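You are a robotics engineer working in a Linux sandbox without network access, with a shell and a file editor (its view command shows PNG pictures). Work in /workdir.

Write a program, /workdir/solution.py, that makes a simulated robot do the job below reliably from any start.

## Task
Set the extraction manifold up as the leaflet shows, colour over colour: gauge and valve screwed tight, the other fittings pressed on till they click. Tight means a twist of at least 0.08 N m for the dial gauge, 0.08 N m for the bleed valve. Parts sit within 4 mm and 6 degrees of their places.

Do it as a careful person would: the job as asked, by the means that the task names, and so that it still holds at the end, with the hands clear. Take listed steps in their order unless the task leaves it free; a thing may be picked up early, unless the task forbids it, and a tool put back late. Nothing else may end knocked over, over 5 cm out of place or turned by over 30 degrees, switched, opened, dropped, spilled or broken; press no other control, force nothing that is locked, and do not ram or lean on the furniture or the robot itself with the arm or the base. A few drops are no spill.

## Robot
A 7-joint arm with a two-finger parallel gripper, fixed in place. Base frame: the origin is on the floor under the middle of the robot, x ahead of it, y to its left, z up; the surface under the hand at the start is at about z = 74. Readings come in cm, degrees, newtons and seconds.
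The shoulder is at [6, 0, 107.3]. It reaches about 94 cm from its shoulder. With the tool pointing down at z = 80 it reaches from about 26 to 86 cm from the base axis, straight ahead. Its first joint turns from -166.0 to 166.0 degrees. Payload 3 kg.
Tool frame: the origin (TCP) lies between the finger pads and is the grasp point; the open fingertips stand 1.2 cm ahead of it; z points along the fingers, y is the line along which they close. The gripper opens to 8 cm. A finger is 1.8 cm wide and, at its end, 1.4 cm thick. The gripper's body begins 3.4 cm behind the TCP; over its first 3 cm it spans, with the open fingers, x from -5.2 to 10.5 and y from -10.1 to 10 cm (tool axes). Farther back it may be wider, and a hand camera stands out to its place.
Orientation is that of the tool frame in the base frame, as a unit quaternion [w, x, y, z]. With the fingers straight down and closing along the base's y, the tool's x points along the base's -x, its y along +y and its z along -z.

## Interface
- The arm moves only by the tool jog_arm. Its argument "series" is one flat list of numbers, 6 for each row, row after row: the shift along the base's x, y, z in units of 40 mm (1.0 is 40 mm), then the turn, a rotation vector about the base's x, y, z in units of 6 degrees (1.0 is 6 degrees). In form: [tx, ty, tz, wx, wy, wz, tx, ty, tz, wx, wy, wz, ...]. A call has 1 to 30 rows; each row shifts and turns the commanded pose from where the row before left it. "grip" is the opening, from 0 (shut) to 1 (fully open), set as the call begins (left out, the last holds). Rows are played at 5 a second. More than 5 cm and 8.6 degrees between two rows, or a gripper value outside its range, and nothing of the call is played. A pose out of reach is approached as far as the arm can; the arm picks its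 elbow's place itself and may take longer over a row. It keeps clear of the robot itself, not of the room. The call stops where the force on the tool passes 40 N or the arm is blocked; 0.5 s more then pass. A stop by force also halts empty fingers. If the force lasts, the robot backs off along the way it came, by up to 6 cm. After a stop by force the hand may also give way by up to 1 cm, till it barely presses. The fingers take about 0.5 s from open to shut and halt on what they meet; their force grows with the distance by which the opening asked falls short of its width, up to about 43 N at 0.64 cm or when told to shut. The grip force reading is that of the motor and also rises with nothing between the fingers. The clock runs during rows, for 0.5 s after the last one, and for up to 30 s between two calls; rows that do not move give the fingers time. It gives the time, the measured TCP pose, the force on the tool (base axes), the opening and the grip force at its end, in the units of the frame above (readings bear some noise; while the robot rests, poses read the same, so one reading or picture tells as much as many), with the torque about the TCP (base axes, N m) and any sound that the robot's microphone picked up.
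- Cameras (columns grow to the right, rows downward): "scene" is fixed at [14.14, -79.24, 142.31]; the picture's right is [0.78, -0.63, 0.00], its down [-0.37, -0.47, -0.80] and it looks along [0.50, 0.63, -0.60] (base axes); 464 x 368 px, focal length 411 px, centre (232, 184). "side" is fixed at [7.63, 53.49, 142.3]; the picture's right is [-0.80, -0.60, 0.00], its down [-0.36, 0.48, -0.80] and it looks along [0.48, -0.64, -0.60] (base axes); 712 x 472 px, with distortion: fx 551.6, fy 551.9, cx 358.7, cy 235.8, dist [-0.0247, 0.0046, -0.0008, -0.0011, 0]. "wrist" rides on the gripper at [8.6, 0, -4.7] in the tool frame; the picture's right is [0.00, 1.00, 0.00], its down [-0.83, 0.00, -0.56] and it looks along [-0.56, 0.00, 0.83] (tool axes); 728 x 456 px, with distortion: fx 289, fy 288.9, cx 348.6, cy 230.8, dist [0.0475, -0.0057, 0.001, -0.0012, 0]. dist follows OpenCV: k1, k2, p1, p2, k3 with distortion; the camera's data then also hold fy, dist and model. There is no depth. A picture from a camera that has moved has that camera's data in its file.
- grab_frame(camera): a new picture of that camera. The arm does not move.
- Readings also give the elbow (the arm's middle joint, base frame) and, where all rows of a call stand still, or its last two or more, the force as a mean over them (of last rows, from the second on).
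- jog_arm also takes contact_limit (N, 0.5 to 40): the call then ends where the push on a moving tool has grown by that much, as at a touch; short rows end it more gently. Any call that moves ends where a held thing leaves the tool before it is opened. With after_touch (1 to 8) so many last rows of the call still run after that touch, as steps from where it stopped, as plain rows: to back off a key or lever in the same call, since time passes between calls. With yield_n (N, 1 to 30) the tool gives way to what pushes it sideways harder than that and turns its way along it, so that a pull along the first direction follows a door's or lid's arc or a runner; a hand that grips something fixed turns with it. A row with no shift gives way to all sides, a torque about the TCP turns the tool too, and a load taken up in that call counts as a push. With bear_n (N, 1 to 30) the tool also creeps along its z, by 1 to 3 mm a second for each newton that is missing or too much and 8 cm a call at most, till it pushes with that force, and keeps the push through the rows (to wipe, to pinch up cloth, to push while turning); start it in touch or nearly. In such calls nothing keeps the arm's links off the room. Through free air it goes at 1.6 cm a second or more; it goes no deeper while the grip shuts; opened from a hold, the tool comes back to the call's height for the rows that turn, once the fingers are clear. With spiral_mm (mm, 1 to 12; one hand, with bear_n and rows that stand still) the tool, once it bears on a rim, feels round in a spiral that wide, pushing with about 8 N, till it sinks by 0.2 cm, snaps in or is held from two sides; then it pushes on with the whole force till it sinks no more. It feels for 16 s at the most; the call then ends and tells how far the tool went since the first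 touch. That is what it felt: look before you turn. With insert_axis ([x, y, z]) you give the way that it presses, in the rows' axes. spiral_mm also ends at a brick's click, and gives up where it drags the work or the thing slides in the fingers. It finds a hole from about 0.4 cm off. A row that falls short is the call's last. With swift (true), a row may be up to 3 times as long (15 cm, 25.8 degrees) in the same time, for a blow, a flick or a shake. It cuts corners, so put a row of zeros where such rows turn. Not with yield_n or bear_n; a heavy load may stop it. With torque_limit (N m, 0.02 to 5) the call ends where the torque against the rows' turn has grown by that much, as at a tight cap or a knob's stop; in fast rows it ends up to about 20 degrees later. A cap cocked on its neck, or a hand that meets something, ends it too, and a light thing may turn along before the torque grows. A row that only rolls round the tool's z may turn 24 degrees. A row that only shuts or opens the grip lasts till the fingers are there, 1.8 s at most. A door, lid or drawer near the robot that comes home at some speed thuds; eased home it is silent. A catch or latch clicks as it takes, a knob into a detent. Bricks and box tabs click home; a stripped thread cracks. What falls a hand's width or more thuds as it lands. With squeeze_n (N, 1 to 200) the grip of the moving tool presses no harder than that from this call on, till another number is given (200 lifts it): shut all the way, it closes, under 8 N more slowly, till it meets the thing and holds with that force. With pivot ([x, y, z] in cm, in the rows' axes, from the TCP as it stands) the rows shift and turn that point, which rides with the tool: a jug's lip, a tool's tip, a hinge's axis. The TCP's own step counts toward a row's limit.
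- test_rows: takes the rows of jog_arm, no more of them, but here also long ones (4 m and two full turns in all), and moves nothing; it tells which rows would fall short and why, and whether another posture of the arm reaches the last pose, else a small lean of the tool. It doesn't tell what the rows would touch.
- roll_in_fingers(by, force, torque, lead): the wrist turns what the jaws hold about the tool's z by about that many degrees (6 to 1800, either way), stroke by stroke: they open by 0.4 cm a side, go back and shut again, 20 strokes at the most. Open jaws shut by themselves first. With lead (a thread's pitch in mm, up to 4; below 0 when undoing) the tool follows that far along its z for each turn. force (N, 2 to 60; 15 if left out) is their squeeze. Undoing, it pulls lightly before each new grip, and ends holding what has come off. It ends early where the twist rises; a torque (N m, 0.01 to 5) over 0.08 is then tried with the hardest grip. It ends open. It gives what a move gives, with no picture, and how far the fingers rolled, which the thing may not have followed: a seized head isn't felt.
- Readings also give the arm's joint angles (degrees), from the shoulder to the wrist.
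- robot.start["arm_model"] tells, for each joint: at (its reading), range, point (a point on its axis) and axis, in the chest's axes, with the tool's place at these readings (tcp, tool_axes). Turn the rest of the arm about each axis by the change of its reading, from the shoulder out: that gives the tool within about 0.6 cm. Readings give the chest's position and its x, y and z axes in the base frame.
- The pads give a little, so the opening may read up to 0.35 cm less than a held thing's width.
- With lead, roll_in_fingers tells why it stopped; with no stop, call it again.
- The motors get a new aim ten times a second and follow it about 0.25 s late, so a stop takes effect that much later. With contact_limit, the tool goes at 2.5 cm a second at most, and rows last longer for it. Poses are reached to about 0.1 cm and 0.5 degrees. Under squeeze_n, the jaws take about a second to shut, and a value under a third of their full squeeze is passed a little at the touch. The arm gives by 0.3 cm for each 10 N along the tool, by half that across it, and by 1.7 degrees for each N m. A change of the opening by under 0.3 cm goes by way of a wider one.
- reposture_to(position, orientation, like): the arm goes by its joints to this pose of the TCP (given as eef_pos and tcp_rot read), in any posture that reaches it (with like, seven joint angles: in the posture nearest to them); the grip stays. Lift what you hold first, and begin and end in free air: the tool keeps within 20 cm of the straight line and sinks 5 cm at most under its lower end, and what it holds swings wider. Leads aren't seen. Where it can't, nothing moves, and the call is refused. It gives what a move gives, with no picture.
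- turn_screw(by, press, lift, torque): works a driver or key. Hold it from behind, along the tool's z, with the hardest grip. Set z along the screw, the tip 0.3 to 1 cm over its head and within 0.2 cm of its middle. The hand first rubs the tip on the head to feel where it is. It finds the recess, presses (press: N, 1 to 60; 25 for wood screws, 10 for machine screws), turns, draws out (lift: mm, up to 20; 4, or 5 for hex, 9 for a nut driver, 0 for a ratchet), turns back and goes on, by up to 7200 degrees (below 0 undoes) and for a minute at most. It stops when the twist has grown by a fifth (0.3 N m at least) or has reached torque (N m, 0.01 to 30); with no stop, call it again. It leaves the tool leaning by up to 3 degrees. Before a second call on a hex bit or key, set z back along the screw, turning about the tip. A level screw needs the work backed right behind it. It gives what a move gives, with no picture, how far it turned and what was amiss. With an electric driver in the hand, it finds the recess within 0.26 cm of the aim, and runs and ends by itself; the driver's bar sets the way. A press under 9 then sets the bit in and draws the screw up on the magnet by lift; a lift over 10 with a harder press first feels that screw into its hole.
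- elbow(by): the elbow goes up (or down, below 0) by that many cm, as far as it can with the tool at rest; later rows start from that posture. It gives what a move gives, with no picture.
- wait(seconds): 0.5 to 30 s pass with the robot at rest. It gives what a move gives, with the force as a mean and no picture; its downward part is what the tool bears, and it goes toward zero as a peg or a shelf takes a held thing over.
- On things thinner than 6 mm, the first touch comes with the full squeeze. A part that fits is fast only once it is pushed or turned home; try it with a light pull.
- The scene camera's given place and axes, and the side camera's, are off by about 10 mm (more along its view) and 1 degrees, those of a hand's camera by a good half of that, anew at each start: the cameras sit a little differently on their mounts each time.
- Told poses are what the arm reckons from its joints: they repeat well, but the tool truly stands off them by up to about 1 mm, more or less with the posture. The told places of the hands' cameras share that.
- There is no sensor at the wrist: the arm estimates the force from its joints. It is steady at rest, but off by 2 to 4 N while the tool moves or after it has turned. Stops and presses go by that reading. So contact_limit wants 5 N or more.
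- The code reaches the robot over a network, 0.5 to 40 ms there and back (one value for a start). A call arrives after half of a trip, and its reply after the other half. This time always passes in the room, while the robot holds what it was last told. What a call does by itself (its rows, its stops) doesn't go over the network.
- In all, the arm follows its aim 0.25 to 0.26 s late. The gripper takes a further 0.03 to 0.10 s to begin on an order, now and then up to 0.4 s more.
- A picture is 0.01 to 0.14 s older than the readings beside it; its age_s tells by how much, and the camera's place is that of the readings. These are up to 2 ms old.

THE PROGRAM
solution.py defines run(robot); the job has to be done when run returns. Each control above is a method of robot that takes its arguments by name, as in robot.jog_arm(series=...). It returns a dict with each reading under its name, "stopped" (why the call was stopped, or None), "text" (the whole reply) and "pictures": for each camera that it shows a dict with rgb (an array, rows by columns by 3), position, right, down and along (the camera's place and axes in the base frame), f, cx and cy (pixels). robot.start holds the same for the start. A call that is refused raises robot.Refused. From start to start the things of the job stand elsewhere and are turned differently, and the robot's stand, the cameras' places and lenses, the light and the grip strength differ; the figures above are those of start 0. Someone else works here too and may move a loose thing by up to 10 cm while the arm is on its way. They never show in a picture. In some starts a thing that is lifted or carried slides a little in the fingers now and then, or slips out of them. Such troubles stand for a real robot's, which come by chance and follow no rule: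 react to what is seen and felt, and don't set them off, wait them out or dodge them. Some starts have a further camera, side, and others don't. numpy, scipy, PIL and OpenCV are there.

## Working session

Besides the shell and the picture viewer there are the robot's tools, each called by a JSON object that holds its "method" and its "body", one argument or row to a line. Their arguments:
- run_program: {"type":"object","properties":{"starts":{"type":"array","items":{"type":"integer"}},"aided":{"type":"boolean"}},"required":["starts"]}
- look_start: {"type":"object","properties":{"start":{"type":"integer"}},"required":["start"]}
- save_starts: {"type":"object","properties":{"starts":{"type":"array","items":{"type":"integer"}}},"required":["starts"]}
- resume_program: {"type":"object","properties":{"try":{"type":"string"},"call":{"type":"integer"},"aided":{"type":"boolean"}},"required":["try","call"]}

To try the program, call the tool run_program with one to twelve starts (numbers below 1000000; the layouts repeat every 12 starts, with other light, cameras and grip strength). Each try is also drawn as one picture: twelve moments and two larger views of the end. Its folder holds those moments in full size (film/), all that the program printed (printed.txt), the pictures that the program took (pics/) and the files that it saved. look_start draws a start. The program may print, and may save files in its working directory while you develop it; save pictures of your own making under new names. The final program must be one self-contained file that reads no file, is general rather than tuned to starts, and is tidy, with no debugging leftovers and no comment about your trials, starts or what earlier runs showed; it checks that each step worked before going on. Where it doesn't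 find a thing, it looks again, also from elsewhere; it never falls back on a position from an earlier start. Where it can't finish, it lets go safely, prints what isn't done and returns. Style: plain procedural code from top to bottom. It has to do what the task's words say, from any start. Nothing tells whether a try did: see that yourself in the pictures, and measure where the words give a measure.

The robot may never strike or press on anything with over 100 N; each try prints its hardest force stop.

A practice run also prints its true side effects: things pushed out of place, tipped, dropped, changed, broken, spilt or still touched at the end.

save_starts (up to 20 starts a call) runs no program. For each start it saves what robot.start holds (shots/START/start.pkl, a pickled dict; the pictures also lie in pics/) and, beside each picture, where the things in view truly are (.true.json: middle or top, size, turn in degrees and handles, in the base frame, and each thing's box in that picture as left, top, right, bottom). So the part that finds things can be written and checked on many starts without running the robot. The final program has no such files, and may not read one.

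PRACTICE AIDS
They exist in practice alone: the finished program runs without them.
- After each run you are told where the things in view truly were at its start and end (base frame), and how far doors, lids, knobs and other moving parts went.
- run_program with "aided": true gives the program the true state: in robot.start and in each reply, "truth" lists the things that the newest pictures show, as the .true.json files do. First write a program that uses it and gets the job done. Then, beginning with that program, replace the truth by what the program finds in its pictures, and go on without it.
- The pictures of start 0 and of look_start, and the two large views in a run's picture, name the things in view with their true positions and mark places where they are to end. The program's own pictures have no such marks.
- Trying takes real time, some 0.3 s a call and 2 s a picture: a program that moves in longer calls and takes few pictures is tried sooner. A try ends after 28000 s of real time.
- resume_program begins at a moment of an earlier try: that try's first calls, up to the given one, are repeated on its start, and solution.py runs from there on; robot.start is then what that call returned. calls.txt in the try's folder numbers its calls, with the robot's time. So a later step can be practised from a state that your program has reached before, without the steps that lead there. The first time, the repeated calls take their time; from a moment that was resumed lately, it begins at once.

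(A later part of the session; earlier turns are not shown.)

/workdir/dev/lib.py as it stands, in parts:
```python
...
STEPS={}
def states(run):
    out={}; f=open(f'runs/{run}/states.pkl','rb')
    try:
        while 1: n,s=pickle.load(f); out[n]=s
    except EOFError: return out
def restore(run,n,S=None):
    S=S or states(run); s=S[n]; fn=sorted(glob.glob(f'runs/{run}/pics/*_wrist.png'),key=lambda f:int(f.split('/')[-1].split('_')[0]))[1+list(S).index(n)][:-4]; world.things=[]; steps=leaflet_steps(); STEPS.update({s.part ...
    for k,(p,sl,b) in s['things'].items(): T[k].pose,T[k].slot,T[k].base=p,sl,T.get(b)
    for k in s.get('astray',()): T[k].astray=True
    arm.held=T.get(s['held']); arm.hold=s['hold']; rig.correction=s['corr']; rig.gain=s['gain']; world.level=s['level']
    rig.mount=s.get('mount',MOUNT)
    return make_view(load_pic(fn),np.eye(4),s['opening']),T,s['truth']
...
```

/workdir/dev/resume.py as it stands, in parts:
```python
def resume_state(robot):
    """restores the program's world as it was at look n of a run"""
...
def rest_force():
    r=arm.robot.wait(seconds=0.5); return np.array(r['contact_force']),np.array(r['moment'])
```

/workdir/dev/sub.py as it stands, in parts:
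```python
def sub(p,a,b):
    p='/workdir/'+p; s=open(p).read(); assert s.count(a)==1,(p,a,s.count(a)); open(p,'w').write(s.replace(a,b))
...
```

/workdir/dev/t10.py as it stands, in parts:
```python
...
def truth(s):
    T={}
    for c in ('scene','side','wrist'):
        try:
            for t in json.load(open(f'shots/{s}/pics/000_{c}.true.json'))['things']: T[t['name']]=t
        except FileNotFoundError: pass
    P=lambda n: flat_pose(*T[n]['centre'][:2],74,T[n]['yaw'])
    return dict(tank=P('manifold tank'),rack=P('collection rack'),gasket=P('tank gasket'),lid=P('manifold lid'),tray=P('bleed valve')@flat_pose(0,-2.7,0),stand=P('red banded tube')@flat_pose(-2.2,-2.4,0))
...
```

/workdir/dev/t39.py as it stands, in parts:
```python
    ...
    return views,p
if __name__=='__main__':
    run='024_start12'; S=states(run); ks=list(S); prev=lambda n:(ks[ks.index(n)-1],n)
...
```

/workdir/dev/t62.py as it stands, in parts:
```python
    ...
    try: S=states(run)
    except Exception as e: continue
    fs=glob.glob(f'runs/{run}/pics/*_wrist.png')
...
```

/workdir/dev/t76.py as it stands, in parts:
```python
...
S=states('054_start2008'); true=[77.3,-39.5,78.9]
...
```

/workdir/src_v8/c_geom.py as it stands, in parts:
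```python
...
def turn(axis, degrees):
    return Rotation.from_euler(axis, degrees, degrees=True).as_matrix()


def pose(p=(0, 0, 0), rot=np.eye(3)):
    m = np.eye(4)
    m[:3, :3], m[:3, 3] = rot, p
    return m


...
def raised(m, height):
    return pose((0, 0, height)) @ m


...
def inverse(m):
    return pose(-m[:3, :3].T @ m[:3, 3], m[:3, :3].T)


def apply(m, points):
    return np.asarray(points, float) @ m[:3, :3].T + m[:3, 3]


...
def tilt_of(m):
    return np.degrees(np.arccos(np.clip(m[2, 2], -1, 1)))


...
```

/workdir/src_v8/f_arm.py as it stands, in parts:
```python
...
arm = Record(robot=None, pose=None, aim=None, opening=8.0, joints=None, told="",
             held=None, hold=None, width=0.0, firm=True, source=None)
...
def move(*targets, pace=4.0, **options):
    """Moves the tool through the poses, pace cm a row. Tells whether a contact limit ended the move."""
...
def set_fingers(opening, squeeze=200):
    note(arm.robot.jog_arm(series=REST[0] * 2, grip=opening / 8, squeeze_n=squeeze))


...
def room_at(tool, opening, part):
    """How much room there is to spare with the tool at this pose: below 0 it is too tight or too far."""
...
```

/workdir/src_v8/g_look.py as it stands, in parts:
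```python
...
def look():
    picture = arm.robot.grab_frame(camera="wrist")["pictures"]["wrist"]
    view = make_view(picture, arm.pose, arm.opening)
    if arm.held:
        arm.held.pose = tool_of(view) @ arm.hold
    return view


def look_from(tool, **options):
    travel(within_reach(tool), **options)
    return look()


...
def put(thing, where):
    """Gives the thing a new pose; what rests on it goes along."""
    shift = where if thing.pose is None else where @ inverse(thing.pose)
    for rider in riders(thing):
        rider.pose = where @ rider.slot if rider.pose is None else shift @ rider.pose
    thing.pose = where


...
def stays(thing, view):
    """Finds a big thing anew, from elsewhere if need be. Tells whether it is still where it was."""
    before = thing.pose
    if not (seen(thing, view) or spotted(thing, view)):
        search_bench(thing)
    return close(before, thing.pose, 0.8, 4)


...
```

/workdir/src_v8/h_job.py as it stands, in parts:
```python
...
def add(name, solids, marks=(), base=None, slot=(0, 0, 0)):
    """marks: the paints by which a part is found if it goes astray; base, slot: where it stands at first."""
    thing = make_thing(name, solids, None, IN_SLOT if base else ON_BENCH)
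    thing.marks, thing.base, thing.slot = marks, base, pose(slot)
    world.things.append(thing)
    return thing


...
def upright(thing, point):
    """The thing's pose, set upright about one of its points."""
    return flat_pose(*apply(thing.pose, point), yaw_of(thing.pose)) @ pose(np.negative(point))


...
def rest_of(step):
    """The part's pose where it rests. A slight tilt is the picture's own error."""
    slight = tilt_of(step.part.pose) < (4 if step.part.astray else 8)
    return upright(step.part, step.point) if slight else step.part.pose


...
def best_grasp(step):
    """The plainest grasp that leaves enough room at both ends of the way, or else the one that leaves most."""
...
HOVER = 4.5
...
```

View /workdir/o1.png

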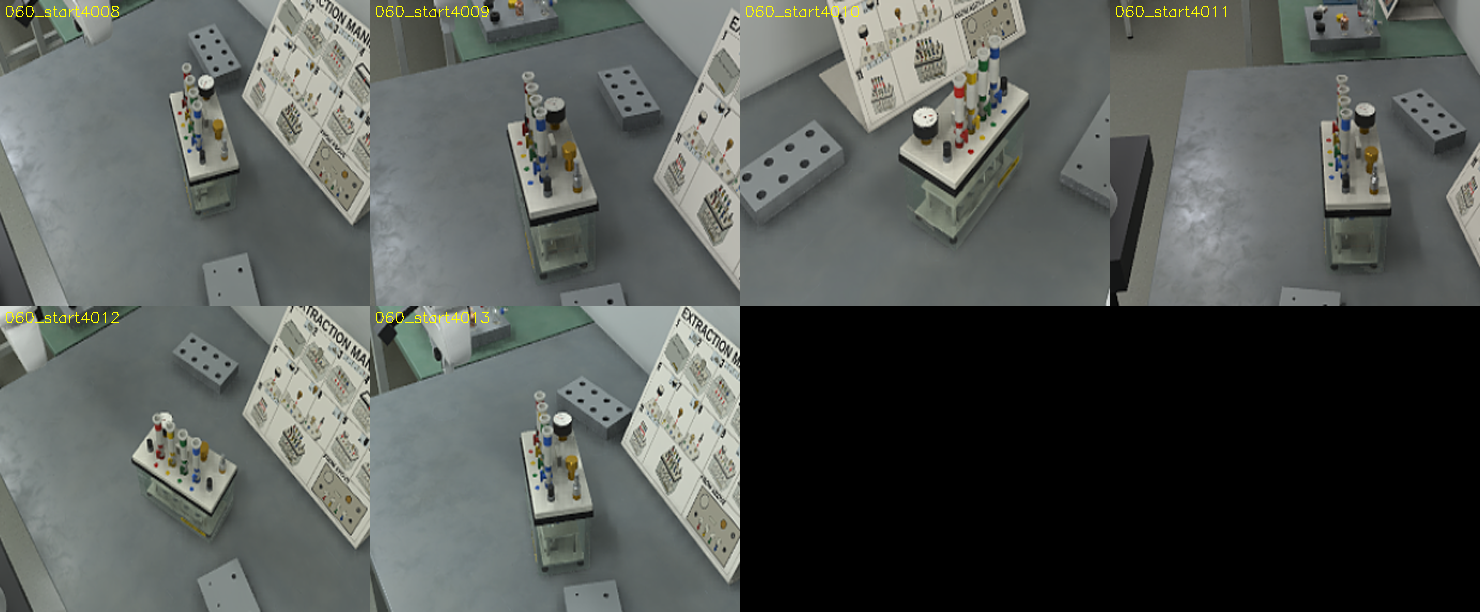

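View /workdir/o2.png

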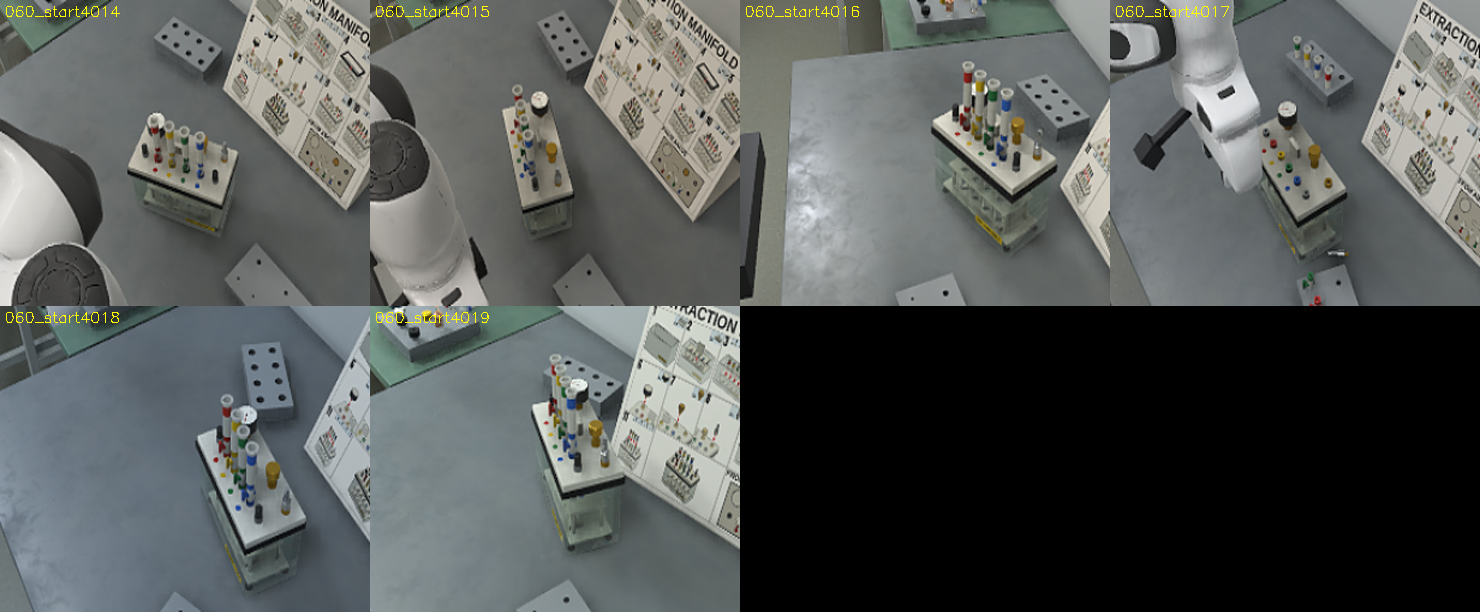

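```bash
cd /workdir && cat dev/lib.py dev/log.py dev/inject.py dev/x.py dev/embed.py dev/resume.py dev/mk.sh dev/sub.py; cat dev/ev.py | head -40
```

```text
import glob, pickle, json, sys
_src=''.join(open(f).read() for f in sorted(glob.glob('/workdir/src/*.py')))
exec(compile(_src,'solution','exec'),globals())
np.set_printoptions(precision=3,suppress=True,linewidth=220)
def overlay(view,groups,k=2,crop=True,pad=15):
    im=np.clip(view.image[...,::-1]*1.15,0,255).astype(np.uint8)
    im=cv2.resize(im,None,fx=k,fy=k,interpolation=cv2.INTER_CUBIC); allp=[]
    for e in groups:
        if e.view is not view: continue
        px=project(view,apply(inverse(camera_of(view))@e.thing.pose,e.points)); err=edge_errors(e)[0]; allp.append(px)
        for p,r,t in zip(px,err,e.trust):
            c=(255,0,255) if t==0 else (0,255,0) if abs(r)<0.6 else (0,255,255) if abs(r)<1.2 else (0,0,255)
            cv2.circle(im,tuple(np.round(((p+.5)*k-.5)*16).astype(int)),16,c,-1,cv2.LINE_AA,4)
    if crop and allp:
        a=np.vstack(allp); x0,y0=np.maximum((a.min(0)-pad)*k,0).astype(int); x1,y1=((a.max(0)+pad)*k).astype(int); im=im[y0:y1,x0:x1]
    return np.ascontiguousarray(im[::-1,::-1])
def sheet(ims,fn,width=1500,labels=None):
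    rows=[[]]; w=0
    for i,im in enumerate(ims):
        im=np.ascontiguousarray(im[:,:width])
        if labels: cv2.putText(im,str(labels[i]),(4,16),0,0.5,(0,255,255),1)
        if w+im.shape[1]>width: rows.append([]); w=0
        rows[-1].append(im); w+=im.shape[1]
    out=[]
    for r in rows:
        h=max(i.shape[0] for i in r); c=np.zeros((h,width,3),np.uint8); x=0
        for i in r: c[:i.shape[0],x:x+i.shape[1]]=i; x+=i.shape[1]
        out.append(c)
    cv2.imwrite(fn,np.vstack(out))
def refine_dims(groups,name_filter=None):
    """least-squares change of each solid's dims, for each model"""
    acc={}
    for e in groups:
        err,by,_=edge_errors(e); g=by[:,:3]; key=e.thing.name.split(':')[0]
        for i in np.unique(e.owners):
            m=e.owners==i; s=e.thing.solids[i]; P=e.points[m]; G=g[m]
            a=(P[:,0]-s[1])/s[5]; b=(P[:,1]-s[2])/s[6]; t=(P[:,2]-s[3])/(s[4]-s[3])
            if s[0]==1: J=np.c_[G[:,0],G[:,1],G[:,2]*(1-t),G[:,2]*t,(G[:,0]*a+G[:,1]*b)/2,0*a]
            else: J=np.c_[G[:,0],G[:,1],G[:,2]*(1-t),G[:,2]*t,G[:,0]*a/2,G[:,1]*b/2]
            acc.setdefault((key,i),[s,[],[],[]]); A=acc[(key,i)]; A[1].append(J); A[2].append(err[m]); A[3].append(e.trust[m])
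    for (key,i),(s,J,r,t) in acc.items():
        if name_filter and key not in name_filter: continue
        J=np.vstack(J); r=np.concatenate(r); t=np.concatenate(t); x=np.zeros(6)
        for it in range(10):
            w=t/(1+((r+J@x)/0.7)**2)**2; x=-np.linalg.solve(J.T@(J*w[:,None])+np.eye(6)*10,J.T@(w*r))
        cur=np.r_[s[1:5],2*s[5],2*s[6]]
        print(f'{key:10s}{i:3d} {PAINTS[int(s[7])]:7s} n={len(r):4d} ok={(t>0).mean():.2f}',(cur+x).round(2),' d',x.round(2),' rms',np.sqrt((w*(r+J@x)**2).sum()/(w.sum()+1e-9)).round(2))
def load_pic(fn):
    d=json.load(open(fn+'.json')); d['rgb']=cv2.imread(fn+'.png')[...,::-1]; return d
STEPS={}
def states(run):
    out={}; f=open(f'runs/{run}/states.pkl','rb')
    try:
        while 1: n,s=pickle.load(f); out[n]=s
    except EOFError: return out
def restore(run,n,S=None):
    S=S or states(run); s=S[n]; fn=sorted(glob.glob(f'runs/{run}/pics/*_wrist.png'),key=lambda f:int(f.split('/')[-1].split('_')[0]))[1+list(S).index(n)][:-4]; world.things=[]; steps=leaflet_steps(); STEPS.update({s.part.name:s for s in steps}); T={t.name:t for t in world.things}
    for k,(p,sl,b) in s['things'].items(): T[k].pose,T[k].slot,T[k].base=p,sl,T.get(b)
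    for k in s.get('astray',()): T[k].astray=True
    arm.held=T.get(s['held']); arm.hold=s['hold']; rig.correction=s['corr']; rig.gain=s['gain']; world.level=s['level']
    rig.mount=s.get('mount',MOUNT)
    return make_view(load_pic(fn),np.eye(4),s['opening']),T,s['truth']
def show_fit(thing,view,slack=None,k=3,where=None,**kw):
    trial=make_thing(thing.name,solids_of(thing),thing.pose if where is None else where,thing.slack if slack is None else slack)
    g=fit([trial],[view],others(thing,*contents(thing)),**kw)
    print(thing.name,round(support_of(g[0]),2) if g else None,difference(thing.pose,trial.pose))
    return overlay(view,g,k)


# ---- development logging
import time as _time, re as _re
np.set_printoptions(precision=2,suppress=True,linewidth=220)
_JOINTS=open('joints.txt','w'); _LOG=open('log.txt','w'); _S=Record(n=0,t=0,truth={},last={},w=8,held=None)
def L(*a): print(f'[{_S.n}|{_S.t:.0f}]',*a,file=_LOG,flush=True)
_NAMES={'manifold tank':'tank','collection rack':'rack','tank gasket':'gasket','manifold lid':'lid','dial gauge':'gauge','bleed valve':'valve','hose nipple':'nipple','port stopper':'stopper'}
class _Proxy:
    Refused=Exception
    def __init__(s,r): s.r=r; s.start=r.start; s.Refused=r.Refused
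    def __getattr__(s,k):
        f=getattr(s.r,k)
        def g(**kw):
            r=f(**kw); _S.n+=1; _S.t=r.get('time',_S.t)
            tx=r.get('text','')
            if 'eef_pos' in r:
                j=r.get('joint angles',r.get('joint_angles')); _S.j=j
                print(_S.n,k,*r['eef_pos'],round(heading(pose(r['eef_pos'],Rotation.from_quat(np.roll(r['tcp_rot'],-1)).as_matrix()))),'|',*j,'|',*r['elbow'],'SHORT' if 'out of reach' in tx else '',file=_JOINTS,flush=True)
                if 'out of reach' in tx: L(' * short',_re.findall(r'out of reach[^\n]*',tx)[0][50:170],j)
            heard=_re.findall(r'heard[^\n]*',tx)
            if r.get('stopped') or heard or k=='roll_in_fingers' or 'spiral_mm' in kw: L('  ',k,r.get('stopped'),heard,'F',r.get('contact_force'),'w',r.get('grip_width'),_re.findall(r'fingers rolled[^\n]*',tx))
            if arm.held and abs(r.get('grip_width',arm.width)-_S.w)>0.06 and _S.held is arm.held: L(' * width',_S.w,'->',r.get('grip_width'))
            _S.w=r.get('grip_width',_S.w); _S.held=arm.held
            if 'truth' in r and k=='grab_frame':
                _S.truth={}
                for t in r['truth']:
                    n=_NAMES.get(t['name'],t['name'].replace(' banded','')); _S.truth.setdefault(n,[]).append(t)
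                    if n!='stopper':
                        o=_S.last.get(n)
                        if o and not (arm.held and arm.held.name==n) and np.linalg.norm(np.subtract(o['centre'],t['centre']))>0.6: L('   TRUTH',n,o['centre'],o['yaw'],'->',t['centre'],t['yaw'],t['tilt'])
                        _S.last[n]=t
            return r
        return g
def _err(thing,where):
    ts=_S.truth.get(thing.name if 'stopper' not in thing.name else 'stopper')
    if not ts: return ''
    t=min(ts,key=lambda t:np.linalg.norm(np.subtract(t['centre'],where[:3,3])))
    c=apply(where,(0,-0.6 if 'stopcock' in thing.name else 0,t['size'][2]/2))
    return f"err {(c-t['centre'])@where[:3,:3]} yaw {wrap(yaw_of(where)-t['yaw']):.1f} tilt {tilt_of(where):.1f}/{t['tilt']}"
_fitted=fitted
def fitted(thing,view,where,*a,**k):
    p,s=_fitted(thing,view,where,*a,**k)
    if sys._getframe(2).f_code.co_name not in ('found_lying','nearest_first') and sys._getframe(1).f_code.co_name!='found_lying' and not(thing.name in ('tray','stand') and s>0.6 and np.linalg.norm(difference(where,p)[:3])<0.3): L(f'   {sys._getframe(2).f_code.co_name[:10]} fit {thing.name} {s:.2f} d',difference(where,p),_err(thing,p))
    return p,s
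import sys
def _true(name):
    ts=_S.truth.get(name if 'stopper' not in name else 'stopper',[])
    return [(t['centre'],t['yaw'],t['tilt']) for t in ts]
def _ax(m): return f"tilt {tilt_of(m):.0f} bear {np.degrees(np.arctan2(m[1,2],m[0,2])):.0f}"
_untwist=untwist
def untwist():
    j=arm.joints; _untwist()
    if j is not arm.joints: L(' * untwist',j[:3],'->',arm.joints[:3])
def _wrap(name):
    f=globals()[name]
    def g(*a,**k):
        what=getattr(getattr(a[0],'part',a[0]),'name','') if a else ''
        if name in ('mount','search_bench','calibrated'): L(name,what)
        if name in ('find_stray','lay_down','set_in'): L(' *',name,what)
        if name=='check_hold': h0=arm.hold
        t0=_time.process_time()
        try: r=f(*a,**k)
        except Trouble as e:
            if not hasattr(e,'told'): L(' !',name,what,e); e.told=1
            raise
        if name=='pick':
            gr=a[1]; L(' *' if slanted(gr.pose) or not gr.firm else '  ','picked w',arm.width,'' if gr.firm else 'loose','heading',round(heading(arm.aim)),'slant',round(slant(gr.pose)),'lean',round(180-tilt_of(arm.aim)),'room',round(room_at(arm.source[1]@gr.pose,gr.width+a[0].play[0],a[0].part),2),np.round(best_spin(a[0],gr.pose,gr.width),2))
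        if name=='sink': L('  sink',round(r,2),'lateral',difference(a[1],arm.held.pose)[:2])
        if name in('hook_in','hook_over'): L('  hooked',difference(a[1],a[0].part.pose))
        if name=='calibrated': L('  ',r,difference(np.eye(4),rig.correction),world.level,difference(MOUNT,rig.mount))
        if name=='inspected' and not r: L(' * inspected',a[1].round(0),r)
        if name=='likeliest': L(' * likeliest',apply(r[0],(0,0,a[0].solids[:,4].max()/2)).round(1),_ax(r[0]),'sup',round(r[1],2),'true',min(_true(what),key=lambda t:np.linalg.norm(t[0]-a[2][0]),default=''),'cpu',round(_time.process_time()-t0,1))
        if name=='check_hold' and arm.held and not close(h0,arm.hold,0.1,1.5): L(' * hold' if not a[0].big or not close(h0,arm.hold,0.4,4) else '   hold',difference(h0,arm.hold).round(1),_err(arm.held,arm.held.pose))
        if name=='found_lying': L(' * found_lying',r,*([apply(a[0].pose,(0,0,a[0].solids[:,4].max()/2)).round(1),_ax(a[0].pose)] if r else []),_true(what),'cpu',round(_time.process_time()-t0,1))
        if name=='righting_spot': L(' * righting_spot',r[:3,3],'heading',round(heading(r)),'lean',round(slant(r)),'room',round(room_at(r,arm.width+a[0].play[1],a[0].part),2),'cpu',round(_time.process_time()-t0,1))
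        if name=='in_place': L('   in_place' if r else ' * not in_place',_err(a[0].part,a[1]))
        return r
    globals()[name]=g
for _n in ('mount','attempt','hover_over','pick','bring','sink','search_bench','calibrated','in_place','hook_in','hook_over','find_stray','lay_down','set_in','inspected','likeliest','check_hold','found_lying','righting_spot'): _wrap(_n)
_run=run
def run(robot):
    t0=_time.process_time(); _run(_Proxy(robot)); L('end cpu',_time.process_time()-t0)
import pickle as _pk
_STATES=open('states.pkl','wb')
_look=look
def look():
    v=_look()
    _pk.dump((_S.n,dict(things={t.name:(t.pose,t.slot,t.base.name if t.base else None) for t in world.things},astray=[t.name for t in world.things if t.astray],held=arm.held.name if arm.held else None,hold=arm.hold,corr=rig.correction,mount=rig.mount,gain=rig.gain,opening=arm.opening,level=world.level,truth=_S.truth)),_STATES); _STATES.flush()
    return v


# ---- development: deliberate drops in the middle of a move, and going on after a failed step
import random as _random
_DROP=Record(rng=None,at=None,count={},plan=lambda name,k,rng: rng.uniform(0.7,6) if k==0 and rng.random()<(0.4 if 'tube' in name else 0.25) else None)
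_pick=pick
def pick(step,grasp):
    name=step.part.name
    if _DROP.rng is None: _DROP.rng=_random.Random(int(world.things[0].pose[0,3]*100000))
    k=_DROP.count.get(name,0); _DROP.count[name]=k+1
    _DROP.delay=_DROP.plan(name,k,_DROP.rng); _DROP.at=None
    return _pick(step,grasp)
class _Dropper:
    def __init__(s,r): s.r=r; s.start=r.start; s.Refused=r.Refused
    def __getattr__(s,k): return getattr(s.r,k)
    def jog_arm(s,series,**kw):
        if arm.held and getattr(_DROP,'delay',None) is not None and 'snap' not in arm.told:
            if _DROP.at is None: _DROP.at=_S.t+_DROP.delay
            n=len(series)//6; k=int(max(0,(_DROP.at-_S.t)*5))
            if k<n:
                L(' * DROP',arm.held.name,round(_DROP.delay,1)); _DROP.delay=None
                if k: s.r.jog_arm(series=series[:6*k],**kw)
                s.r.jog_arm(series=(series[6*k:]+[0.0]*18)[:18],grip=min(1,(arm.opening+1.0)/8))
                r=dict(s.r.jog_arm(series=REST[0]*4,grip=0,squeeze_n=200)); r['stopped']='the held thing left the tool'
                return r
        return s.r.jog_arm(series=series,**kw)
def run(robot):
    t0=_time.process_time(); _run(_Dropper(_Proxy(robot))); L('end cpu',_time.process_time()-t0)
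_attempt=attempt
def attempt(step):
    try: return _attempt(step)
    except Trouble as e:
        step.fails=getattr(step,'fails',0)+(3 if 'nowhere' in str(e) else 1)
        if step.fails>6: step.stuck=True
        raise
_mount=mount
_SKIPPED=[]
def mount(step):
    if 'cartridge' in step.part.name and step.part.name.split()[0]+' stopcock' in _SKIPPED: return
    try: _mount(step)
    except Trouble as e:
        if step.big: raise
        print('SKIP',step.part.name); L(' * SKIP',step.part.name); _SKIPPED.append(step.part.name)
        withdraw(step,arm.aim)
        if arm.held: arm.held=None; set_fingers(8)
        step.part.base=step.part.pose=None; world.things=[t for t in world.things if t is not step.part]

_DROP.plan=lambda name,k,rng: rng.uniform(0.7,6.5) if k==0 and name not in ('rack','lid','gasket') and rng.random()<0.5 else None
_steps=leaflet_steps
def leaflet_steps():
    return [s for s in _steps() if 'tube' not in s.part.name and 'cartridge' not in s.part.name]
import pickle,base64,zlib,sys
run,n=sys.argv[1],int(sys.argv[2])
f=open(f'/workdir/runs/{run}/states.pkl','rb'); S={}
try:
    while 1: k,s=pickle.load(f); S[k]=s
except EOFError: pass
s=S[n]; s.pop('truth'); open('/workdir/dev/state.py','w').write("\nimport base64,zlib\n_N=%d\n_STATE=_pk.loads(zlib.decompress(base64.b64decode(%r)))\n"%(n,base64.b64encode(zlib.compress(pickle.dumps(s)))))


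def resume_state(robot):
    """restores the program's world as it was at look n of a run"""
    s=_STATE; n=_N; arm.robot=_Proxy(robot); steps=leaflet_steps(); T={t.name:t for t in world.things}
    for k,(p,sl,b) in s['things'].items(): T[k].pose,T[k].slot,T[k].base=p,sl,T.get(b)
    rig.correction=s['corr']; rig.mount=s.get('mount',MOUNT); rig.gain=s['gain']; world.level=s['level']; _S.n=n
    for k in s.get('astray',()): T[k].astray=True
    arm.held=T.get(s['held']); arm.hold=s['hold']
    note(arm.robot.wait(seconds=0.5)); arm.aim=arm.pose; arm.width=arm.opening
    return {st.part.name:st for st in steps},T
def tru(name):
    look(); t=_S.truth.get(name,[{}])[0]; return t.get('centre'),t.get('yaw'),t.get('tilt')
def rest_force():
    r=arm.robot.wait(seconds=0.5); return np.array(r['contact_force']),np.array(r['moment'])
#!/bin/bash
cd /workdir; cat src/*.py "$@" > solution.py
def sub(p,a,b):
    p='/workdir/'+p; s=open(p).read(); assert s.count(a)==1,(p,a,s.count(a)); open(p,'w').write(s.replace(a,b))
def between(p,a,b,new):
    p='/workdir/'+p; s=open(p).read(); i=s.index(a); j=s.index(b,i) if b else len(s); open(p,'w').write(s[:i]+new+s[j:])
import sys,re,numpy as np
L=open(f'/workdir/runs/{sys.argv[1]}/log.txt').read().splitlines(); W=int(sys.argv[2]) if len(sys.argv)>2 else 150
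cur=None; sinks=0; out=[]
for l in L:
    m=re.match(r'\[(\d+)\|\d+\] mount (.*)',l)
    if m: cur=m[2]; sinks=0; continue
    show=' ! ' in l or 'thud' in l or 'pop' in l or 'crack' in l or 'left the tool' in l or '40 N' in l or ('search_bench' in l and cur) or ' * ' in l
    if 'TEXT' in l: show=False
    if ' sink ' in l: sinks+=1; show=sinks in(2,7)
    m=re.search(r'TRUTH (.*?) \[',l)
    if m and m[1]!=cur: show=True
    m=re.search(r'(check_hold|in_place|g|stays|still_ther) fit (.*?) (\d\.\d\d) d \[(.*?)\]',l)
    if m:
        d=np.array(m[4].split(),float); s=float(m[3])
        if m[1] in('g','check_hold','in_place') and m[2]==cur and s<0.3 and len(sys.argv)>4: show=True
        if m[1] in('stays','still_ther') and (s<0.45 or abs(d[:3]).max()>0.5): show=True
    m=re.search(r'room (-?[\d.]+)',l)
    if m and float(m[1])<-0.3: show=True
    if show: out.append(re.sub(r'\s+',' ',re.sub(r'jog_arm stopped in row \d*: the force on the tool changed.*tool got','touch',l.replace('np.float64','')))[:W]+f' <{cur}>')
print('\n'.join(out[:int(sys.argv[3]) if len(sys.argv)>3 else 14])+(f'\n..{len(out)} lines' if len(out)>14 else ''))
```

```bash
cd /workdir && for r in 5004 5005 5007 5009 5010; do echo == $r; ls runs/062_start$r; cut -c1-160 runs/062_start$r/printed.txt | uniq -c | head -24; done
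```

```text
== 5004
calls.txt
film
film.png
joints.txt
log.txt
pics
printed.txt
solution.py
states.pkl
      1 Trouble: the valve slipped out of the fingers.
      1 Trouble: the left stopper slipped out of the fingers.
      6 Trouble: the hand met something on its way.
      1 SKIP left stopper
      1 Trouble: the yellow stopcock slipped out of the fingers.
      1 Trouble: the green stopcock slipped out of the fingers.
== 5005
calls.txt
film
film.png
joints.txt
log.txt
pics
printed.txt
solution.py
states.pkl
      1 Trouble: the rack slipped out of the fingers.
      1 Trouble: the valve slipped out of the fingers.
      1 Trouble: the left stopper slipped out of the fingers.
      1 Trouble: the hand met something on its way.
      2 Trouble: the fingers did not get round the left stopper.
      1 Trouble: the hand met something on its way.
      1 Trouble: the fingers did not get round the left stopper.
      1 Trouble: the fingers closed to 0.0 cm, which is not the left stopper.
      1 SKIP left stopper
      1 Trouble: the blue stopcock slipped out of the fingers.
      1 Trouble: the fingers closed to 1.04 cm, which is not the blue stopcock.
      2 Trouble: the blue stopcock slipped out of the fingers.
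      1 Trouble: the fingers closed to 1.13 cm, which is not the blue stopcock.
      2 Trouble: the hand met something on its way.
      1 SKIP blue stopcock
== 5007
calls.txt
film
film.png
joints.txt
log.txt
pics
printed.txt
solution.py
states.pkl
      1 Trouble: the valve slipped out of the fingers.
      6 Trouble: the hand met something on its way.
      1 SKIP valve
      2 Trouble: the hand met something on its way.
      1 Trouble: the left stopper slipped out of the fingers.
      1 Trouble: the right stopper slipped out of the fingers.
      1 Trouble: the red stopcock slipped out of the fingers.
      1 Trouble: the yellow stopcock slipped out of the fingers.
      1 Trouble: the fingers closed to 1.06 cm, which is not the yellow stopcock.
      5 Trouble: the yellow stopcock does not stay in one place.
      1 SKIP yellow stopcock
      7 Trouble: the hand met something on its way.
      1 SKIP green stopcock
== 5009
calls.txt
film
film.png
joints.txt
log.txt
pics
printed.txt
solution.py
states.pkl
      1 Trouble: the gauge slipped out of the fingers.
      1 Trouble: the valve slipped out of the fingers.
      1 Trouble: the hand met something on its way.
      1 Trouble: the left stopper slipped out of the fingers.
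      6 Trouble: the hand met something on its way.
      1 SKIP left stopper
      1 Trouble: the yellow stopcock slipped out of the fingers.
== 5010
calls.txt
film
film.png
joints.txt
log.txt
pics
printed.txt
solution.py
states.pkl
      1 Trouble: the gauge slipped out of the fingers.
      2 Trouble: the hand met something on its way.
      1 Trouble: the left stopper slipped out of the fingers.
      1 Trouble: the right stopper slipped out of the fingers.
      1 Trouble: the red stopcock slipped out of the fingers.
      2 Trouble: the fingers closed to 1.13 cm, which is not the red stopcock.
      1 Trouble: the fingers closed to 1.14 cm, which is not the red stopcock.
      3 Trouble: the fingers closed to 1.13 cm, which is not the red stopcock.
      1 SKIP red stopcock
      1 Trouble: the yellow stopcock slipped out of the fingers.
      1 Trouble: the green stopcock slipped out of the fingers.
      1 Trouble: the blue stopcock slipped out of the fingers.
```

```bash
cd /workdir && cat > dev/gapcases.py <<'EOF'
import sys,re; sys.path.insert(0,'dev')
from lib import *
def cases():
    out=[]
    for run in sorted(glob.glob('runs/0[3-6]*')):
        try: L=open(run+'/log.txt').read().splitlines()
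        except FileNotFoundError: continue
        cur=None; seen_=set()
        for l in L:
            m=re.match(r'\[(\d+)\|\d+\] mount (.*)',l)
            if m: cur=m[2]
            m=re.match(r'\[(\d+)\|\d+\]  ! (hover_over|pick) (.*?) (the hand met|the fingers did not)',l)
            if m and cur not in seen_ and cur not in('rack','lid','gasket'): seen_.add(cur); out.append((run[5:],int(m[1]),cur))
    return out
if __name__=='__main__':
    for run,n,name in cases():
        try: S=states(run); k=max(i for i in S if i<n); v,T,tr=restore(run,k,S)
        except Exception as e: print(run,'ERR',e); continue
        st=STEPS[name]; st.home=st.part.pose
        if st.part.pose is None:
            ks=[i for i in S if i>n and S[i]['things'][name][0] is not None]
            if not ks: continue
            v,T,tr=restore(run,ks[0],S); st=STEPS[name]; st.home=pose((50,0,74))
        if not st.part.astray: continue
        c=apply(inverse(T['tank'].pose)@st.part.pose,(0,0,st.part.solids[:,4].max()/2))
        def room():
            g=best_grasp(st); return round(room_at(rest_of(st)@g.pose,g.width+st.play[0],st.part),2),g.firm
        r0=room()
        d=(-np.sign(c[0])*4.5,0,0) if abs(c[0])-10.5>abs(c[1])-5.25 else (0,-np.sign(c[1])*4.5,0)
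        put(T['tank'],T['tank'].pose@pose(d)); r1=room()
        print(run,n,name,'in tank',c.round(1),'tilt',round(tilt_of(st.part.pose)),'room',r0,'->',r1,flush=True)
EOF
timeout 570 python3 dev/gapcases.py
```

```text
Traceback (most recent call last):
  File "/workdir/dev/gapcases.py", line 21, in <module>
    ks=[i for i in S if i>n and S[i]['things'][name][0] is not None]
                                ~~~~~~~~~~~~~~^^^^^^
KeyError: 'left stopper'
```

```bash
cd /workdir && python3 - <<'EOF'
import sys; sys.path.insert(0,'dev')
from sub import *
sub('dev/gapcases.py',"""            ks=[i for i in S if i>n and S[i]['things'][name][0] is not None]
            if not ks: continue
            v,T,tr=restore(run,ks[0],S); st=STEPS[name]; st.home=pose((50,0,74))
""","""            ks=[i for i in S if i>n and S[i]['things'].get(name,[None])[0] is not None]
            if not ks: continue
            v,T,tr=restore(run,ks[0],S); st=STEPS[name]; st.home=pose((50,0,74))
""")
sub('dev/gapcases.py',"except Exception as e: print(run,'ERR',e); continue","except Exception as e: continue")
EOF
timeout 570 python3 dev/gapcases.py; grep -n "likeliest\|SKIP\| ! " runs/062_start5004/log.txt | cut -c1-200 | head -20
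```

```text
062_start5005 215 left stopper in tank [14.6 -5.   0.6] tilt 92 room (np.float64(-0.8), False) -> (np.float64(-0.49), False)
062_start5008 262 valve in tank [ 2.2 12.1  0.9] tilt 66 room (np.float64(0.11), False) -> (np.float64(0.11), True)
93:[130|309]  ! bring valve the valve slipped out of the fingers
98:[139|327]  * likeliest [ 52.5 -39.5  77.6] tilt 2 bear 33 sup 0.91 true ([52.4, -39.5, 77.7], -112.0, 0) cpu 5.8
134:[193|503]  ! bring left stopper the left stopper slipped out of the fingers
138:[199|510]  * likeliest [ 60.3 -22.8  74.6] tilt 91 bear 113 sup 1.0 true ([60.2, -22.7, 74.6], -157.0, 90) cpu 5.2
140:[201|530]  ! hover_over left stopper the hand met something on its way
142:[202|539]  ! hover_over left stopper the hand met something on its way
144:[203|549]  ! hover_over left stopper the hand met something on its way
146:[204|559]  ! hover_over left stopper the hand met something on its way
148:[205|570]  ! hover_over left stopper the hand met something on its way
150:[206|580]  ! hover_over left stopper the hand met something on its way
151:[206|580]  ! mount left stopper the left stopper could not be put in its place
152:[206|580]  * SKIP left stopper
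198:[262|672]  ! bring yellow stopcock the yellow stopcock slipped out of the fingers
203:[272|692]  * likeliest [ 45.7 -42.7  77.2] tilt 1 bear 164 sup 0.79 true ([45.2, -42.6, 77.2], -113.0, 0) cpu 15.9
235:[305|761]  ! bring green stopcock the green stopcock slipped out of the fingers
240:[315|784]  * likeliest [ 50.8 -30.6  77.3] tilt 2 bear 169 sup 0.74 true ([50.3, -30.5, 77.2], -112.0, 0) cpu 17.6
```

```bash
cd /workdir && cat > dev/gapcases.py <<'EOF'
import sys,re; sys.path.insert(0,'dev')
from lib import *
def cases(pat='runs/0[4-6]*'):
    out=[]
    for run in sorted(glob.glob(pat)):
        try: L=open(run+'/log.txt').read().splitlines()
        except FileNotFoundError: continue
        cur=None; seen_=set(); like=None
        for l in L:
            m=re.match(r'\[(\d+)\|\d+\] mount (.*)',l)
            if m: cur=m[2]; like=None
            m=re.match(r'\[(\d+)\|\d+\]  \* likeliest \[(.*?)\] tilt (\d+) bear (-?\d+)',l)
            if m: like=(int(m[1]),np.array(m[2].split(),float),int(m[3]),int(m[4]))
            m=re.match(r'\[(\d+)\|\d+\]  ! (hover_over|pick) (.*?) (the hand met|the fingers did not)',l)
            if m and like and cur not in seen_ and cur not in('rack','lid','gasket'): seen_.add(cur); out.append((run[5:],cur,like))
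    return out
def setup(run,name,like):
    n,c,tilt,bear=like
    v,T,tr=restore(run,n); st=STEPS[name]; st.home=pose((50,0,74)); p=st.part
    p.pose=pose(c,turn('z',bear)@turn('y',tilt))@pose((0,0,-p.solids[:,4].max()/2)); p.astray=True; p.base=None
    return st,T
def room(st):
    g=best_grasp(st); return float(round(room_at(rest_of(st)@g.pose,g.width+st.play[0],st.part),2)),g.firm
if __name__=='__main__':
    for run,name,like in cases():
        try: st,T=setup(run,name,like)
        except Exception as e: continue
        c=apply(inverse(T['tank'].pose),like[1])
        r0=room(st)
        d=(-np.sign(c[0])*4.5,0,0) if abs(c[0])-10.5>abs(c[1])-5.25 else (0,-np.sign(c[1])*4.5,0)
        put(T['tank'],T['tank'].pose@pose(d)); r1=room(st)
        print(run,like[0],name,'in tank',c.round(1),'tray',apply(inverse(T['tray'].pose),like[1]).round(1),'tilt',like[2],'room',r0,'->',r1,flush=True)
EOF
timeout 570 python3 dev/gapcases.py
```

```text
062_start5004 199 left stopper in tank [12.4  3.   0.5] tray [-19.7   3.1   0.5] tilt 91 room (-1.16, False) -> (-0.37, False)
062_start5005 211 left stopper in tank [14.6 -5.   0.6] tray [-10.5  -8.    0.5] tilt 92 room (-0.81, False) -> (-0.52, False)
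062_start5005 547 blue stopcock in tank [-12.3  -6.    1.5] tray [-37.2 -11.5   1.4] tilt 3 room (-1.15, True) -> (-1.19, True)
062_start5007 142 valve in tank [11.6  6.   1. ] tray [-16.2  13.3   0.9] tilt 65 room (-1.04, False) -> (0.11, False)
062_start5007 563 green stopcock in tank [13.  -0.5  0.6] tray [-14.    7.1   0.6] tilt 89 room (-1.19, False) -> (0.11, False)
062_start5008 256 valve in tank [ 2.2 12.1  0.9] tray [-32.9  11.1   0.8] tilt 66 room (0.11, False) -> (0.11, True)
062_start5009 232 left stopper in tank [11.5  1.7  0.5] tray [-14.7  -2.5   0.5] tilt 89 room (-1.2, False) -> (-1.14, False)
```

```bash
cd /workdir && cp dev/x.py dev/x_plan062.py && cat > dev/x.py <<'EOF'


def run(robot):
    steps,T=resume_state(robot)
    lid=T['lid']; st=steps['lid']; grasp=st.grasps[0]
    def rep(tag):
        look(); print(tag,[(n,_S.truth[n][0]['centre'],_S.truth[n][0]['yaw'],_S.truth[n][0]['tilt']) for n in ('tank','gasket','lid') if n in _S.truth],'F',rest_force())
    for shift in ((-7,0,0),(7,0,0),(0,-5,0),(0,5,0)):
        tool=lid.pose@grasp.pose
        stays(lid,look_from(raised(tool,HOVER),grip=(grasp.width+0.7)/8))
        tool=upright(lid,st.point)@grasp.pose
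        print('room',room_at(tool,grasp.width+0.7,lid))
        print('touch',move(tool,pace=0.35,contact_limit=10))
        set_fingers(0); rep('gripped %s'%arm.opening)
        d=lid.pose[:3,:3]@shift; d[2]=0
        for k in (0.3,1.0):
            print('stopped',move(pose(k*d)@tool,pace=0.4,contact_limit=30)); rep(f'drag {shift} {k}')
        set_fingers(grasp.width+0.7); move(raised(arm.aim,HOVER),pace=1.5)
        put(T['tank'],pose(d)@T['tank'].pose); rep('released')
EOF
python3 dev/embed.py 062_start5009 232; dev/mk.sh dev/log.py dev/state.py dev/resume.py dev/x.py
```

```text
(no output)
```

{"method": "resume_program", "body": {
  "try": "062_start5009",
  "call": 232,
  "aided": true
}}

```text
start 5009: the program ran to its end; ended at 675 s after 76 calls; force stops 0; side effects: none; picture: runs/063_start5009/film.png
truly, at the start (base frame, cm): manifold tank middle [58.2, -11.5, 79.7], turned -109.0 degrees; collection rack middle [69.1, 16.1, 78.9], turned -100.0 degrees; tank gasket middle [44.4, 15.9, 74.5], turned -84.0 degrees; manifold lid middle [71.4, -38.6, 77.0], turned -92.0 degrees; red banded tube middle [86.0, 13.3, 78.9], turned -77.0 degrees; yellow banded tube middle [84.0, 21.9, 78.9], turned -77.0 degrees; green banded tube middle [87.0, 9.0, 78.9], turned -77.0 degrees; blue banded tube middle [85.0, 17.6, 78.9], turned -77.0 degrees; dial gauge middle [58.3, -31.2, 77.1], turned -111.0 degrees; bleed valve middle [55.5, -38.5, 76.9], turned -111.0 degrees; hose nipple middle [53.9, -42.6, 77.4], turned -111.0 degrees; port stopper middle [47.3, -44.7, 76.5], turned -111.0 degrees; port stopper middle [52.3, -46.7, 76.5], turned -111.0 degrees; red stopcock middle [51.7, -32.2, 77.2], turned -111.0 degrees; yellow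 stopcock middle [48.5, -40.4, 77.2], turned -111.0 degrees; green stopcock middle [53.3, -28.2, 77.2], turned -111.0 degrees
truly, at the end (base frame, cm): manifold tank middle [58.4, -11.3, 79.7], turned -109.0 degrees; collection rack middle [58.5, -11.3, 79.9], turned -109.0 degrees; tank gasket middle [58.4, -11.3, 85.3], turned -109.0 degrees; manifold lid middle [58.2, -11.3, 86.3], turned -109.0 degrees; red banded tube middle [86.0, 13.3, 78.9], turned -77.0 degrees; yellow banded tube middle [84.0, 21.9, 78.9], turned -77.0 degrees; green banded tube middle [87.0, 9.0, 78.9], turned -77.0 degrees; blue banded tube middle [85.0, 17.6, 78.9], turned -77.0 degrees; dial gauge middle [63.3, -5.5, 89.0], turned -77.0 degrees; bleed valve middle [59.7, -15.5, 88.8], turned -125.0 degrees; hose nipple middle [58.1, -20.2, 89.3], turned -109.0 degrees; port stopper middle [56.0, -23.0, 74.6], turned -123.0 degrees; port stopper middle [52.3, -46.7, 76.5], turned -112.0 degrees; red stopcock middle [51.7, -32.3, 77.2], turned -111.0 degrees; yellow stopcock middle [48.5, -40.4, 77.2], turned -112.0 degrees; green stopcock middle [53.3, -28.2, 77.2], turned -112.0 degrees
5.6, 85.3], -109.0, 0), ('lid', [60.4, -5.4, 86.3], -109.0, 0)] F (array([-1.4, -0.7,  1.7]), array([ 0.35, -0.28,  0.02]))
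stopped False
drag (7, 0, 0) 0.3 [('tank', [59.8, -6.9, 79.7], -109.0, 0), ('gasket', [59.8, -6.9, 85.3], -109.0, 0), ('lid', [59.8, -7.0, 86.3], -109.0, 0)] F (array([ 6.8, 12.1, -1.2]), array([-0.1 ,  0.22, -0.13]))
stopped False
drag (7, 0, 0) 1.0 [('tank', [58.3, -11.3, 79.8], -109.0, 0), ('gasket', [58.4, -11.3, 85.4], -109.0, 0), ('lid', [58.3, -11.4, 86.3], -109.0, 0)] F (array([ 5.1, 14.8, -0.5]), array([ 0.05,  0.04, -0.19]))
released [('tank', [58.4, -11.3, 79.7], -109.0, 0), ('gasket', [58.4, -11.3, 85.3], -109.0, 0), ('lid', [58.2, -11.3, 86.3], -109.0, 0)] F (array([-0.9, -1.3, -0.3]), array([ 0.13, -0.12, -0.11]))
room -0.2853837467412943
touch True
gripped 0.0 [('tank', [58.4, -11.3, 79.7], -109.0, 0), ('gasket', [58.4, -11.3, 85.3], -109.0, 0), ('lid', [58.2, -11.3, 86.3], -109.0, 0)] F (array([0.8, 0.5, 2.3]), array([-0.17, -0.27,  0.03]))
stopped True
drag (0, -5, 0) 0.3 [('tank', [58.4, -11.3, 79.7], -109.0, 0), ('gasket', [58.4, -11.3, 85.3], -109.0, 0), ('lid', [58.2, -11.3, 86.3], -109.0, 0)] F (array([-3. ,  0.1,  4.1]), array([0.08, 0.  , 0.05]))
stopped True
drag (0, -5, 0) 1.0 [('tank', [58.3, -11.3, 79.7], -109.0, 0), ('gasket', [58.4, -11.3, 85.3], -109.0, 0), ('lid', [58.2, -11.3, 86.3], -109.0, 0)] F (array([ 0.5,  0.6, -0.2]), array([ 0.06,  0.06, -0.11]))
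released [('tank', [58.3, -11.3, 79.7], -109.0, 0), ('gasket', [58.4, -11.3, 85.3], -109.0, 0), ('lid', [58.2, -11.3, 86.3], -109.0, 0)] F (array([-0.4,  0.1,  0.1]), array([ 0.11,  0.05, -0.23]))
room -0.28673650511448145
touch True
gripped 0.0 [('tank', [58.3, -11.3, 79.7], -109.0, 0), ('gasket', [58.4, -11.3, 85.3], -109.0, 0), ('lid', [58.2, -11.3, 86.3], -109.0, 0)] F (array([0.2, 0.9, 0.1]), array([-0.14, -0.02, -0.12]))
stopped True
drag (0, 5, 0) 0.3 [('tank', [58.3, -11.3, 79.7], -109.0, 0), ('gasket', [58.4, -11.3, 85.3], -109.0, 0), ('lid', [58.2, -11.3, 86.3], -109.0, 0)] F (array([ 0. , -0.8, -0.2]), array([ 0.09, -0.04, -0.2 ]))
stopped True
drag (0, 5, 0) 1.0 [('tank', [58.4, -11.3, 79.7], -109.0, 0), ('gasket', [58.4, -11.3, 85.3], -109.0, 0), ('lid', [58.2, -11.3, 86.3], -109.0, 0)] F (array([ 1.3, -0.1, -0.6]), array([-0.02,  0.27,  0.22]))
released [('tank', [58.4, -11.3, 79.7], -109.0, 0), ('gasket', [58.4, -11.3, 85.3], -109.0, 0), ('lid', [58.2, -11.3, 86.3], -109.0, 0)] F (array([ 0.7, -0.6, -1.6]), array([-0.05,  0.03,  0.34]))
```

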